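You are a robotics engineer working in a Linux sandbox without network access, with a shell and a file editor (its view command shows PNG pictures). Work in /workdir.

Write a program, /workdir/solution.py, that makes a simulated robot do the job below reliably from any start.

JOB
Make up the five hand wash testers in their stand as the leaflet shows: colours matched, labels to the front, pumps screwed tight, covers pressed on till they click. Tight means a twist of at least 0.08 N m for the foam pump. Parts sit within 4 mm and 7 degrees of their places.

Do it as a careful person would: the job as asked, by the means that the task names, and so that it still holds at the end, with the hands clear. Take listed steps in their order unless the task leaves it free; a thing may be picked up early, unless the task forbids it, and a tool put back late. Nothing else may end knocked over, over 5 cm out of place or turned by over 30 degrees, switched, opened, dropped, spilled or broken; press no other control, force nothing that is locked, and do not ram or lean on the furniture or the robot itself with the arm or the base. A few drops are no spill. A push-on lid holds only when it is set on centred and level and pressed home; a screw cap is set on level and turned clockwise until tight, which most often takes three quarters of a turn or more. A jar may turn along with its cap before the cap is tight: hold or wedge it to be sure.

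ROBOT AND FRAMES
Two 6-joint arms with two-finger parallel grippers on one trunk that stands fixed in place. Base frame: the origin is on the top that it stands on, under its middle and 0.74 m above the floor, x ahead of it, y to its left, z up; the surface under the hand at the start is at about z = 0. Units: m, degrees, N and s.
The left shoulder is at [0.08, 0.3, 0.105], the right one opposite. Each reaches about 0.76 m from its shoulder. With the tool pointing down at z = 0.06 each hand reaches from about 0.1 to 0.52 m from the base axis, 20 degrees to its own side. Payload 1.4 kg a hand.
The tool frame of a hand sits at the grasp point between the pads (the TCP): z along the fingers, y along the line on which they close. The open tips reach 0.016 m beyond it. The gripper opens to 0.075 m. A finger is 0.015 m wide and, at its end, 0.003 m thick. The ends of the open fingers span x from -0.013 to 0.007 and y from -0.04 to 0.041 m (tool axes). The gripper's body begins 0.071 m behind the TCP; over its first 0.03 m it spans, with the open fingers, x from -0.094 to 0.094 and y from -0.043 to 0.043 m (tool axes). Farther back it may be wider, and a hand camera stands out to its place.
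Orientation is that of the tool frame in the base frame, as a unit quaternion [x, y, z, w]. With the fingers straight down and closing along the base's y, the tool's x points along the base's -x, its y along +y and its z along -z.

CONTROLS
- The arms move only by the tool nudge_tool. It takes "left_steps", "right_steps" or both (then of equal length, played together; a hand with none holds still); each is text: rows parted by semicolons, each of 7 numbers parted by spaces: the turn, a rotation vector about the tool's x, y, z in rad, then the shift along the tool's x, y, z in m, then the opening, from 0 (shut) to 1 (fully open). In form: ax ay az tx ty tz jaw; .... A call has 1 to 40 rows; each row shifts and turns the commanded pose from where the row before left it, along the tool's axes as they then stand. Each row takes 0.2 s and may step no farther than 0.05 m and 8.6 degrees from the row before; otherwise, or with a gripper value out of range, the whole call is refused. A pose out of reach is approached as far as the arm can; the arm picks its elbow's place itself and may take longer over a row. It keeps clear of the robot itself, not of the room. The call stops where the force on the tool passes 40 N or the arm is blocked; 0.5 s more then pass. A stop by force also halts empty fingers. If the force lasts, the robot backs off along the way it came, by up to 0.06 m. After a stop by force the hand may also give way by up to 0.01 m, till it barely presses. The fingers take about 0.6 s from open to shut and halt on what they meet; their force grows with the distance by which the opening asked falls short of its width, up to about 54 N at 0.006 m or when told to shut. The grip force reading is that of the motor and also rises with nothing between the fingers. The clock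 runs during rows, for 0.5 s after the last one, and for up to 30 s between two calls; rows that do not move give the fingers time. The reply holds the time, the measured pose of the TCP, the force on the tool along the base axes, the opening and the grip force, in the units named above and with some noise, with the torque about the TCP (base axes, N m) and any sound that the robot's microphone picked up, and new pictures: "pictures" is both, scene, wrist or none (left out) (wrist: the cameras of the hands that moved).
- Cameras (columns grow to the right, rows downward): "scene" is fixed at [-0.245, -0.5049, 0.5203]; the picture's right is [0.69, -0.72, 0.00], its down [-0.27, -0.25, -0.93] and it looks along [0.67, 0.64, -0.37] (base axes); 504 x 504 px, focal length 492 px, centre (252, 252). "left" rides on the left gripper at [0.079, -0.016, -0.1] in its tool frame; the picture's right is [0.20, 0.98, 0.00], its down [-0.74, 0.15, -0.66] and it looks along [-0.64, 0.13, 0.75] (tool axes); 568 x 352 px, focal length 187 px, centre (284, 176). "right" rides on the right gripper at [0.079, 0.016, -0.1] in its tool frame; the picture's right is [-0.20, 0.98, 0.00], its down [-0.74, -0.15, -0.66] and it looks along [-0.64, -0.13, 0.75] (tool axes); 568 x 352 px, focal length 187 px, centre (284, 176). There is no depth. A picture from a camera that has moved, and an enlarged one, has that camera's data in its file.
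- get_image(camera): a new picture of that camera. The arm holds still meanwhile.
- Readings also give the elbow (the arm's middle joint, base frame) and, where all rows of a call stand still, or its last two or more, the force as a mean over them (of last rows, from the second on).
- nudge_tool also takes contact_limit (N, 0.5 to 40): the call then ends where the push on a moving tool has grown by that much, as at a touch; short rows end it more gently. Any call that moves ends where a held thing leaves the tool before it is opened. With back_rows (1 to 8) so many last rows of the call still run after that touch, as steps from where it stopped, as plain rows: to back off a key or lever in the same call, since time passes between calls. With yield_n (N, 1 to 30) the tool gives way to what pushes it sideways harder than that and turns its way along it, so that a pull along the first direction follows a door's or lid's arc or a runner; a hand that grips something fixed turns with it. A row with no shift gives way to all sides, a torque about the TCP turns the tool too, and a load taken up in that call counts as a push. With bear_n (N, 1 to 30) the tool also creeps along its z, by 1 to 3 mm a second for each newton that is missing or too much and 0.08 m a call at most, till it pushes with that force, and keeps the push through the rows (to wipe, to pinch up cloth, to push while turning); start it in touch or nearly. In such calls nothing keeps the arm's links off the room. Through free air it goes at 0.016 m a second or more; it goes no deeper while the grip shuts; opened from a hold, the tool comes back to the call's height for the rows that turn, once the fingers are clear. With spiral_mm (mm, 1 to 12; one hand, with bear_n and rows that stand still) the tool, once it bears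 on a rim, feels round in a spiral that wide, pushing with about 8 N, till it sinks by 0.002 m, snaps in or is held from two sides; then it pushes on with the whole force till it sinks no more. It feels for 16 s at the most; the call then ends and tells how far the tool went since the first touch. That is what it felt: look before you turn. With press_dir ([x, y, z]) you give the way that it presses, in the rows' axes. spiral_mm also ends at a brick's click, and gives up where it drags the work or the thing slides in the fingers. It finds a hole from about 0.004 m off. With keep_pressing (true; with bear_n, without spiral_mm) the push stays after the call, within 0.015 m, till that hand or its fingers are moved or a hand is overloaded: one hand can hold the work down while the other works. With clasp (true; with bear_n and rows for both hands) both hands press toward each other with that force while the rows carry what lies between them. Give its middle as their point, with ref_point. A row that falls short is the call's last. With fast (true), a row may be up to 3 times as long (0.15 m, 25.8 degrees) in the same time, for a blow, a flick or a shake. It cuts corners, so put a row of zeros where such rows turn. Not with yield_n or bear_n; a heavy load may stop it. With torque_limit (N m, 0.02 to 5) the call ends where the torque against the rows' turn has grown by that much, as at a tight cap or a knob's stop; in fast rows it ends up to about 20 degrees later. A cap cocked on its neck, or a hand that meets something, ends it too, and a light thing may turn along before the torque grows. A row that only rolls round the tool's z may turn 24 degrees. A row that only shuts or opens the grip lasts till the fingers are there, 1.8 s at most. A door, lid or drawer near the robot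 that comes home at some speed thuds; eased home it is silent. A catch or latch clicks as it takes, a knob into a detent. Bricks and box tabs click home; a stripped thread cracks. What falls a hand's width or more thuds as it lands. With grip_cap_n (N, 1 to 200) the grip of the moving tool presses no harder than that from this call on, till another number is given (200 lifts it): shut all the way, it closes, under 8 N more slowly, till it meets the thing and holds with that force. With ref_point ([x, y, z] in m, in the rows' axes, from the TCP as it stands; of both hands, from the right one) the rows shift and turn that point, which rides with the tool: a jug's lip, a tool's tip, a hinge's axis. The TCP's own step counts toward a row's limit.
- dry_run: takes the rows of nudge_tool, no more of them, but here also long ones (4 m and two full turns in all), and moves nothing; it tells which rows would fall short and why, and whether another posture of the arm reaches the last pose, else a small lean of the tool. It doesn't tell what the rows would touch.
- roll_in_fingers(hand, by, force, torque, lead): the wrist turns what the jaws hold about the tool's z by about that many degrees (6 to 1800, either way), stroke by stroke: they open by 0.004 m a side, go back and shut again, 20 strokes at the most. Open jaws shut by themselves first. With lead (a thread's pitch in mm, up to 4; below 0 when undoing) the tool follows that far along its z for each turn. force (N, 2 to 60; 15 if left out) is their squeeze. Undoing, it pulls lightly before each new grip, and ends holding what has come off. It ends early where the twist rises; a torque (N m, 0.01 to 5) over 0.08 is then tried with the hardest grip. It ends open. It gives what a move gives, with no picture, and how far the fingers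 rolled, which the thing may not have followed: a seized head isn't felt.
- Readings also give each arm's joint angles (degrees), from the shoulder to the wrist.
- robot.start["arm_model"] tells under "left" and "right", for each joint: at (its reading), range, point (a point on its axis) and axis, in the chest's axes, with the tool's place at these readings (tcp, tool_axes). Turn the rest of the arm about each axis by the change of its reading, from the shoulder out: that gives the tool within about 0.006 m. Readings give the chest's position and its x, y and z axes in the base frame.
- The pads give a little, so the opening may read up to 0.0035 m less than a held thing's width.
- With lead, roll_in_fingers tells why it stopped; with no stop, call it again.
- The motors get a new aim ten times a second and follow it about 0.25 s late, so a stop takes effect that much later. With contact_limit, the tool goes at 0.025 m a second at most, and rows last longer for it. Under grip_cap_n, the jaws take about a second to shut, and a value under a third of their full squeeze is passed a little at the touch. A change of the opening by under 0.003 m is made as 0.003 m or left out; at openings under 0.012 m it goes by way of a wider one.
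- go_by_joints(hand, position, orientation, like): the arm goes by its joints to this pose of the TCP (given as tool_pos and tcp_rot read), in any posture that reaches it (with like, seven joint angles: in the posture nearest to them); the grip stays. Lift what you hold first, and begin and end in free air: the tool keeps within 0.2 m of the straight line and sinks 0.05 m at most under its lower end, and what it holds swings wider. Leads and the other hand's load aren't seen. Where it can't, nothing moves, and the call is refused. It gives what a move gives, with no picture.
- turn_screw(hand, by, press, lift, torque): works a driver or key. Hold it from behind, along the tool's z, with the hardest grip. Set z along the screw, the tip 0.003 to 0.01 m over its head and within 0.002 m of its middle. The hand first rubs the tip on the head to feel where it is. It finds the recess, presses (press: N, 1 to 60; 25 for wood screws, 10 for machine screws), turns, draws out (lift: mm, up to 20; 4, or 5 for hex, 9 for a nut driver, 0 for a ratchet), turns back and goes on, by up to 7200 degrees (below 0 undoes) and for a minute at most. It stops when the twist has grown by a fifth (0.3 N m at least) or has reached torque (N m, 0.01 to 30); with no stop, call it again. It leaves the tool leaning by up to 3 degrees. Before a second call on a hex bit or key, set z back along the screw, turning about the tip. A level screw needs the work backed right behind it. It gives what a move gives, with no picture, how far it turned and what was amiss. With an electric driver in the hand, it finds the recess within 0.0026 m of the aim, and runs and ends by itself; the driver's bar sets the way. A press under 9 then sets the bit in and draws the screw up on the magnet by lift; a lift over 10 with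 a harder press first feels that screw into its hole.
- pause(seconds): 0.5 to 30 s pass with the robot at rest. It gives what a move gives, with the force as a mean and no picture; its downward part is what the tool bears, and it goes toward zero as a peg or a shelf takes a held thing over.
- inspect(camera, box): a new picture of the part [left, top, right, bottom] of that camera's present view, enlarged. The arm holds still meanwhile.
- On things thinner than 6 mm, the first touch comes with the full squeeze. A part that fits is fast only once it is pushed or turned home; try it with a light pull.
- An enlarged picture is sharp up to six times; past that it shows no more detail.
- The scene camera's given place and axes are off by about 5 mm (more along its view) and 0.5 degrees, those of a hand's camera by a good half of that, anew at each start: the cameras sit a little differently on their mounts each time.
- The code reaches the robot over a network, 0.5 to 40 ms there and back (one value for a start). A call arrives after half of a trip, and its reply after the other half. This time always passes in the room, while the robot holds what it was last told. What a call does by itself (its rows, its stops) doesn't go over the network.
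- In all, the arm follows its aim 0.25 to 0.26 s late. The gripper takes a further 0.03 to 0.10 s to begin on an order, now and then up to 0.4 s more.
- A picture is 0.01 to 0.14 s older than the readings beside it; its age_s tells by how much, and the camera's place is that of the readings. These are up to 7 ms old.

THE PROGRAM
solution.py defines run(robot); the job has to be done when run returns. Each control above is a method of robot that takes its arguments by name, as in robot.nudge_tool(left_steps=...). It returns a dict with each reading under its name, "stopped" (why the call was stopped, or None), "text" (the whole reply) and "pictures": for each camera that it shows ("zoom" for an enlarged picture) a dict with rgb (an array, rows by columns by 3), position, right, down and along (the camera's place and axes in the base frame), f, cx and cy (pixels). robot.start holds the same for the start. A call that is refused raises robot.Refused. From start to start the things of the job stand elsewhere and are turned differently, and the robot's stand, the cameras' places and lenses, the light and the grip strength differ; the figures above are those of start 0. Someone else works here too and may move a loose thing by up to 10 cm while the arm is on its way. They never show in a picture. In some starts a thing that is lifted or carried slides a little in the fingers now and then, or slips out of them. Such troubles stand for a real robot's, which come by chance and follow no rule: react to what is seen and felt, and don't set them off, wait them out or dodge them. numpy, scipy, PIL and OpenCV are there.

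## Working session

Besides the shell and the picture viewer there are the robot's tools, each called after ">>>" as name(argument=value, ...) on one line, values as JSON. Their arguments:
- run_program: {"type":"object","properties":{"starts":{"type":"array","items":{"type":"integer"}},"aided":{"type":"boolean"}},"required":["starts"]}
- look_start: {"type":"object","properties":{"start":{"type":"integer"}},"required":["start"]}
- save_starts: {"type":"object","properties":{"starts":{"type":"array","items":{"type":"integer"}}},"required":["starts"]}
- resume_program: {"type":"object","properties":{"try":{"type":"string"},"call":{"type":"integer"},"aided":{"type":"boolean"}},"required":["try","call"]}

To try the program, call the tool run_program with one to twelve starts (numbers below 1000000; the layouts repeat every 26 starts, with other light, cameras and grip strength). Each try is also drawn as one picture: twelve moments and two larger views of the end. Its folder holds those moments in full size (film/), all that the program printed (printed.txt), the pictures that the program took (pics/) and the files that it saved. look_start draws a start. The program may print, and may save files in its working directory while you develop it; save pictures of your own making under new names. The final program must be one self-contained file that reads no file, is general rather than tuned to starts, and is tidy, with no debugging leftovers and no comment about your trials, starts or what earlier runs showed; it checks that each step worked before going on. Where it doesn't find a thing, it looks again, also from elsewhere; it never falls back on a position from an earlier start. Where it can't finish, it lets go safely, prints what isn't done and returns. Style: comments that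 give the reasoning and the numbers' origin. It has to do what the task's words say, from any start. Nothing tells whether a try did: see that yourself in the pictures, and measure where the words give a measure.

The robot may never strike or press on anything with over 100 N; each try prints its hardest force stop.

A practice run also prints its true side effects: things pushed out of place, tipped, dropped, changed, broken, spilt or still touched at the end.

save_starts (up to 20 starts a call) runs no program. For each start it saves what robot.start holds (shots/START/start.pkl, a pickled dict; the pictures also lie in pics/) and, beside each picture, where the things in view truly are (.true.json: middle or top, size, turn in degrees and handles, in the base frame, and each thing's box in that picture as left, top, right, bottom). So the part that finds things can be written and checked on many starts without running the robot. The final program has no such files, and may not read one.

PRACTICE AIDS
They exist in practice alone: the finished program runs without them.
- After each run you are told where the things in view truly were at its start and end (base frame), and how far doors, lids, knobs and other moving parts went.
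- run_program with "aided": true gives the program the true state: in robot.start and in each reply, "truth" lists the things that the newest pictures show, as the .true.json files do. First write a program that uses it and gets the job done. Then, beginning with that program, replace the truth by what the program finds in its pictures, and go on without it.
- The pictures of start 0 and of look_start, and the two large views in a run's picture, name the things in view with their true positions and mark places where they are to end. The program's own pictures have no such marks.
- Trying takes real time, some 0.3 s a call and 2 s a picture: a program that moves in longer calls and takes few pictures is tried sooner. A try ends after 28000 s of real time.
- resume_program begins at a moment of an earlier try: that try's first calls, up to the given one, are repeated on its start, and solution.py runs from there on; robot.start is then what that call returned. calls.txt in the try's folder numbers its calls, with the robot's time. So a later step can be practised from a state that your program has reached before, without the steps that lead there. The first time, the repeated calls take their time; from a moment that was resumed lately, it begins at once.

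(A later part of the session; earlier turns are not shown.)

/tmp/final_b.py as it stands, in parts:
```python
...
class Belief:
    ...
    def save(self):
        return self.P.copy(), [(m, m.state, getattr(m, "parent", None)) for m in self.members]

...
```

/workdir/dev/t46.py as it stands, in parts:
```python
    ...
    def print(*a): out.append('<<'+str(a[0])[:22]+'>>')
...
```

View /workdir/dev/m.png

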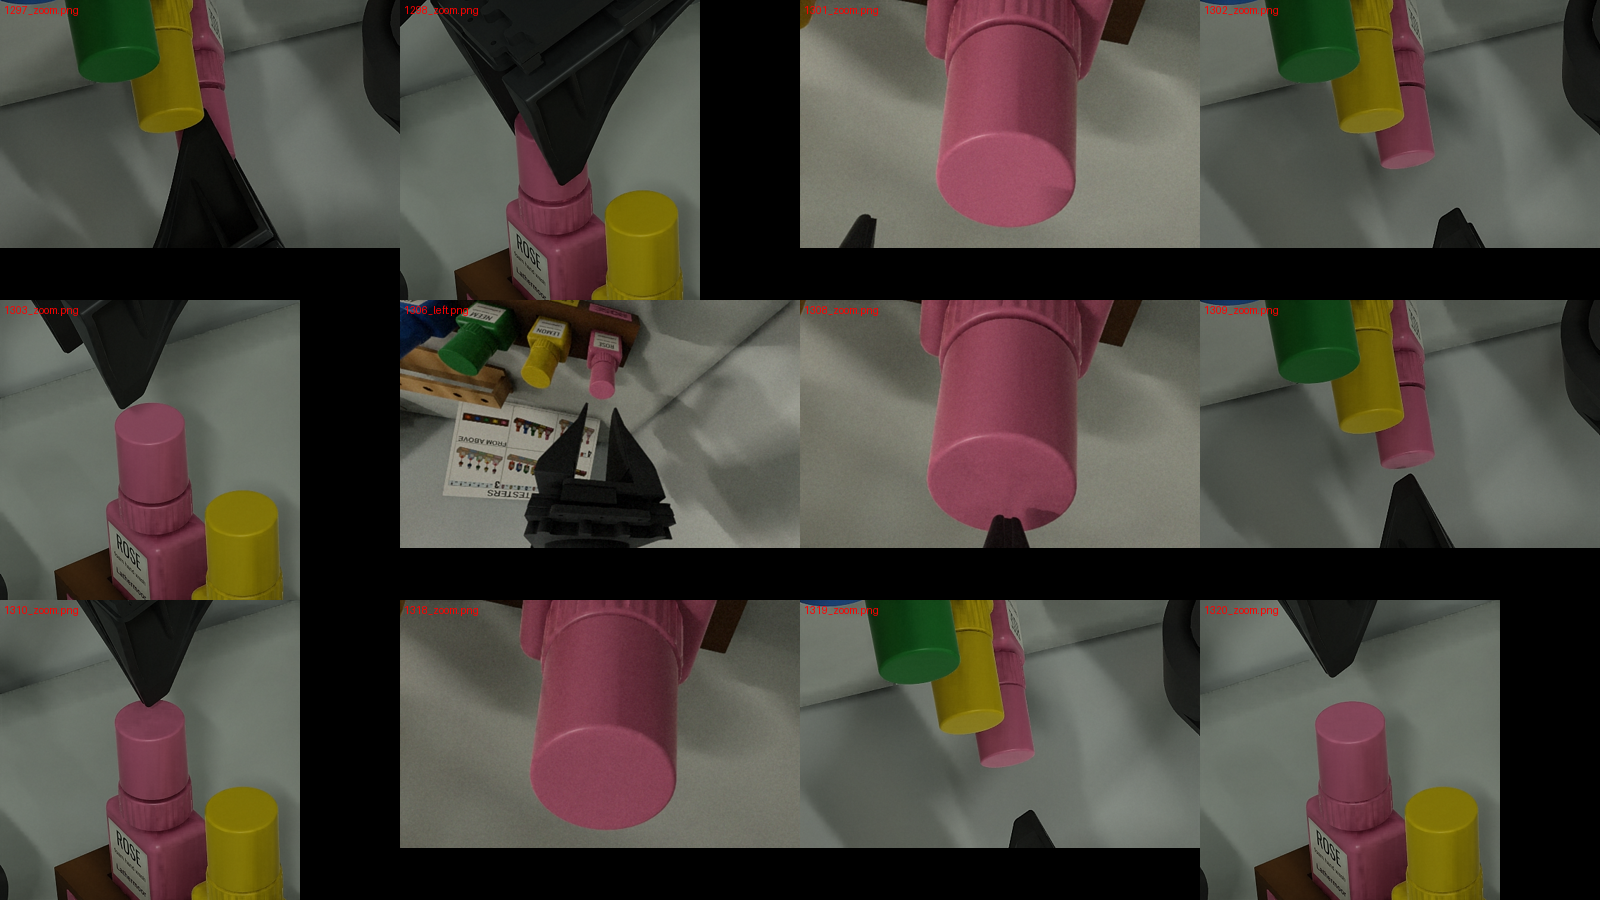

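```bash
cd /workdir && python3 - <<'EOF'
import glob,os,numpy as np,cv2
from PIL import Image,ImageDraw
num=lambda f:int(os.path.basename(f).split('_')[0])
fs=sorted(glob.glob('runs/058_start1110/pics/*.png'),key=num)
def orange(f):
    h=cv2.cvtColor(np.array(Image.open(f).convert('RGB')),cv2.COLOR_RGB2HSV)
    return ((h[...,0]>4)&(h[...,0]<14)&(h[...,1]>200)&(h[...,2]>90)).mean()
late=[f for f in fs[-130:] if orange(f)>(0.03 if 'zoom' in f else 0.002)]
print([os.path.basename(f) for f in late[-16:]])
gs=[f for f in sorted(glob.glob('runs/058_start1112/pics/*.png'),key=num) if 'zoom' not in f and 275<num(f)<360]
print([os.path.basename(f) for f in gs])
sel=late[-8:]+gs[:12]
M=Image.new('RGB',(4*400,5*280))
for i,f in enumerate(sel):
    im=Image.open(f).convert('RGB'); im.thumbnail((400,280)); ImageDraw.Draw(im).text((4,4),f.split('start')[1][:4]+' '+os.path.basename(f),fill=(255,0,0)); M.paste(im,(400*(i%4),280*(i//4)))
M.save('dev/m.png')
EOF
```

```text
['1156_zoom.png', '1157_zoom.png', '1165_zoom.png', '1166_zoom.png', '1167_zoom.png', '1171_zoom.png', '1172_zoom.png', '1175_zoom.png', '1176_zoom.png', '1183_zoom.png', '1184_zoom.png', '1190_left.png', '1233_right.png', '1236_left.png', '1257_scene.png', '1280_right.png']
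['277_left.png', '300_left.png', '303_right.png', '305_right.png', '307_right.png', '317_left.png', '320_right.png', '332_right.png', '348_right.png', '354_right.png', '357_right.png']
```

View /workdir/dev/m.png

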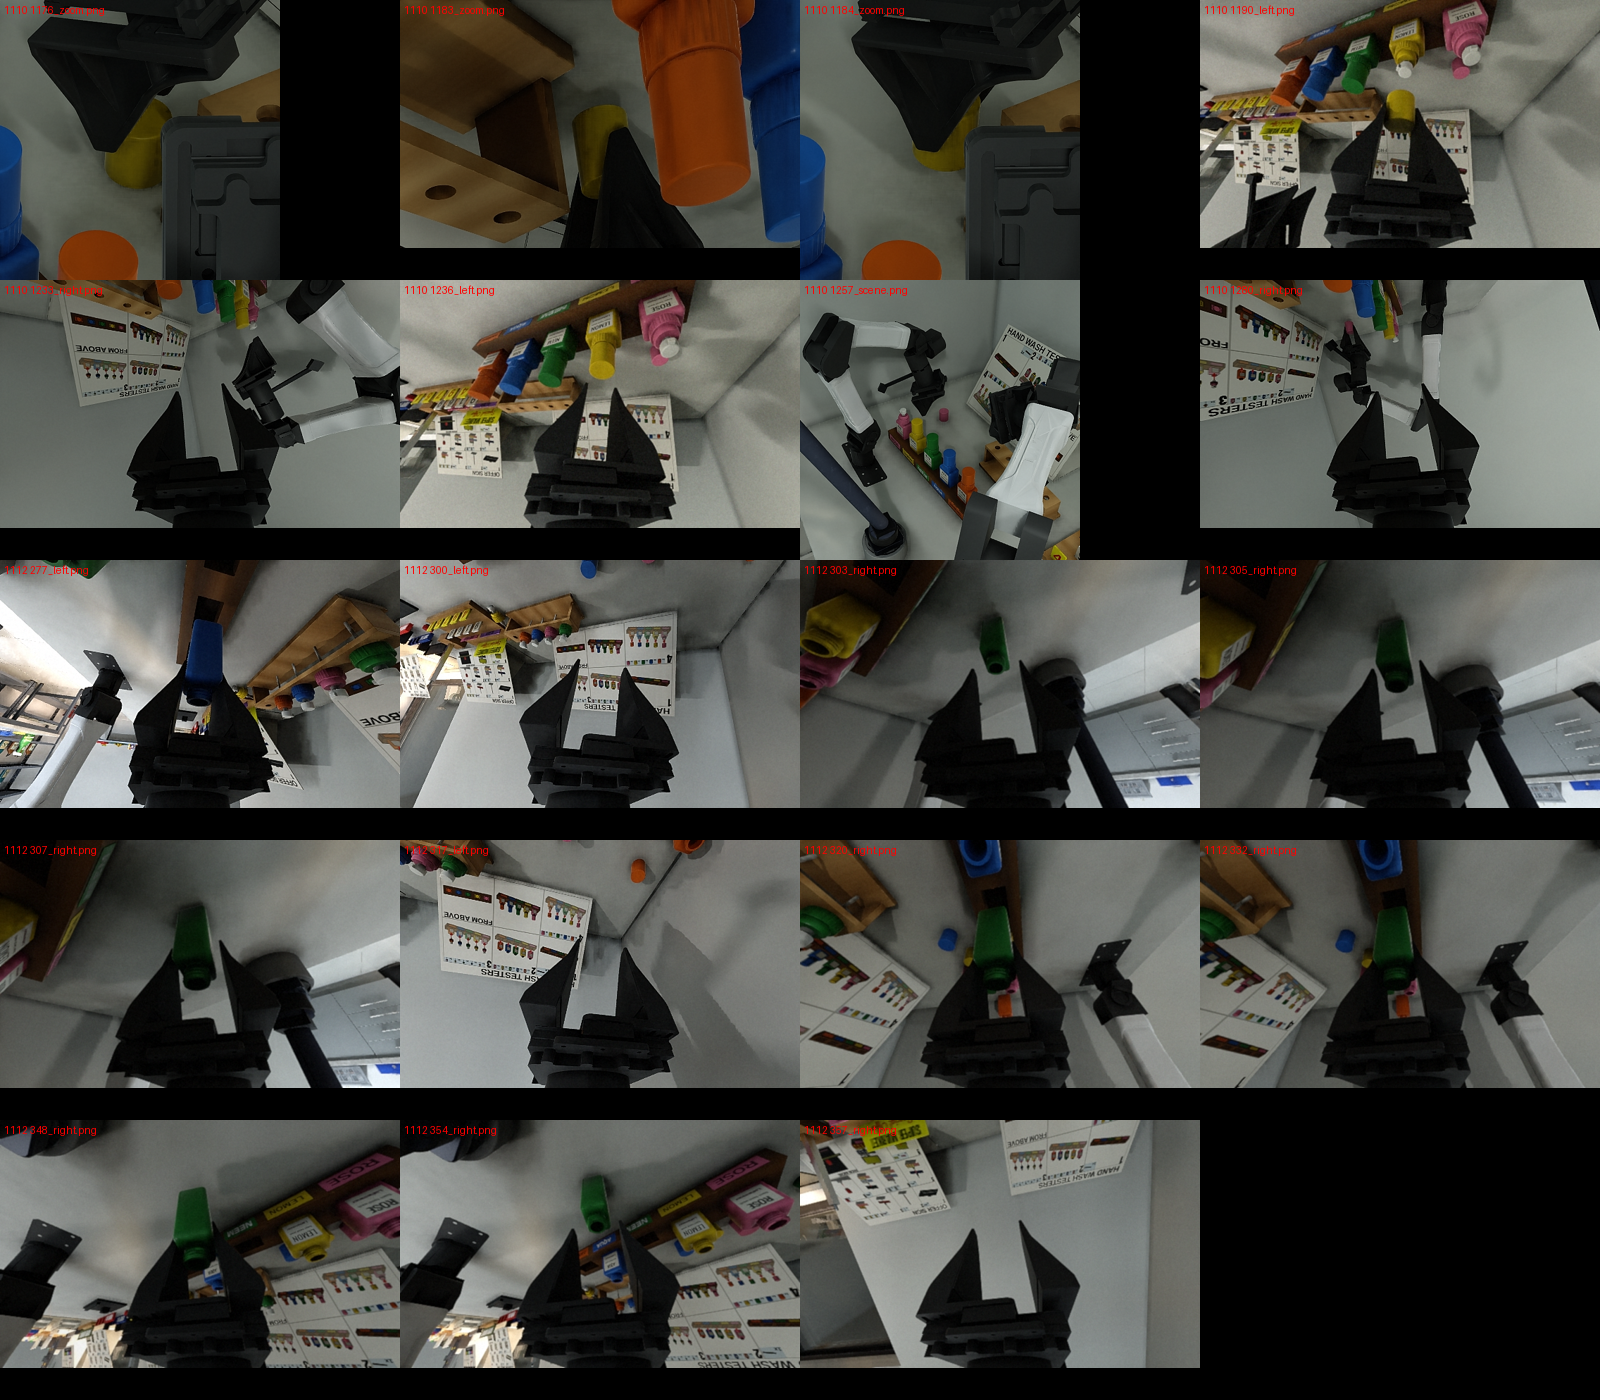

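```bash
cd /workdir && python3 - <<'EOF'
import glob,os
from PIL import Image,ImageDraw
num=lambda f:int(os.path.basename(f).split('_')[0])
gs=[f for f in sorted(glob.glob('runs/058_start1112/pics/*.png'),key=num) if 40<=num(f)<80 and ('zoom' not in f)]
print([os.path.basename(f) for f in gs])
M=Image.new('RGB',(4*400,3*280))
for i,f in enumerate(gs[:12]):
    im=Image.open(f).convert('RGB'); im.thumbnail((400,280)); ImageDraw.Draw(im).text((4,4),os.path.basename(f),fill=(255,0,0)); M.paste(im,(400*(i%4),280*(i//4)))
M.save('dev/m.png')
EOF
sed -n 44,58p runs/058_start1112/calls.txt | tr '\n' ';'; echo; cmp solution.py runs/058_start1112/solution.py && cmp solution.py runs/056_start1090/solution.py && echo "solution.py is the file that was tried"; cat runs/05[678]_start*/printed.txt | sed -E 's/(pink|yellow|green|blue|orange|left|right) /X /' | cut -c1-70 | sort | uniq -c; grep -n -i "start [0-9]\|trial\b\|layout\|earlier run\|debug" solution.py | head
```

```text
['041_right.png', '045_left.png', '049_left.png', '053_left.png', '064_right.png', '068_scene.png', '069_left.png', '070_right.png', '074_right.png', '079_left.png']
44 83.6 s nudge_tool;45 83.7 s get_image;46 85.3 s nudge_tool;47 87.7 s nudge_tool;48 89.2 s nudge_tool;49 89.3 s inspect;50 89.3 s inspect;51 89.4 s inspect;52 90.0 s dry_run;53 93.2 s nudge_tool;54 93.2 s get_image;55 93.6 s dry_run;56 95.6 s nudge_tool;57 97.1 s nudge_tool;58 97.2 s get_image;
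solution.py is the file that was tried
     26 All five testers are made up.
      2 something is in the X hand's way
      1 the X arm stopped: stopped in row 7 (left hand): the held thing left t
      3 the X arm was held up
      1 the X arm would come too near the robot itself
      6 the X cover is not as it was
      2 the rack has been moved
```

View /workdir/dev/m.png

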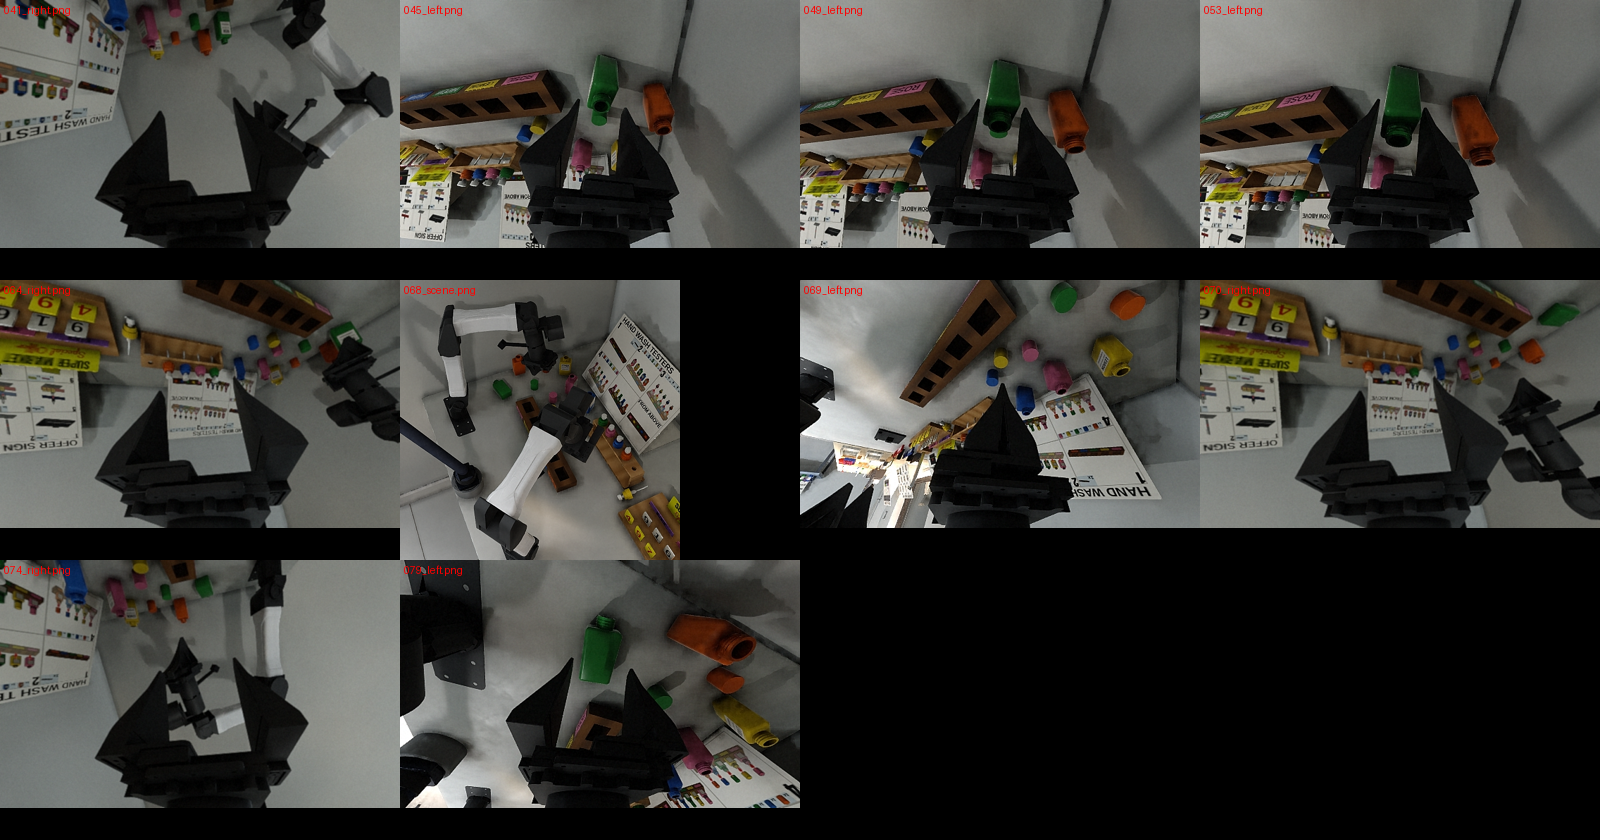

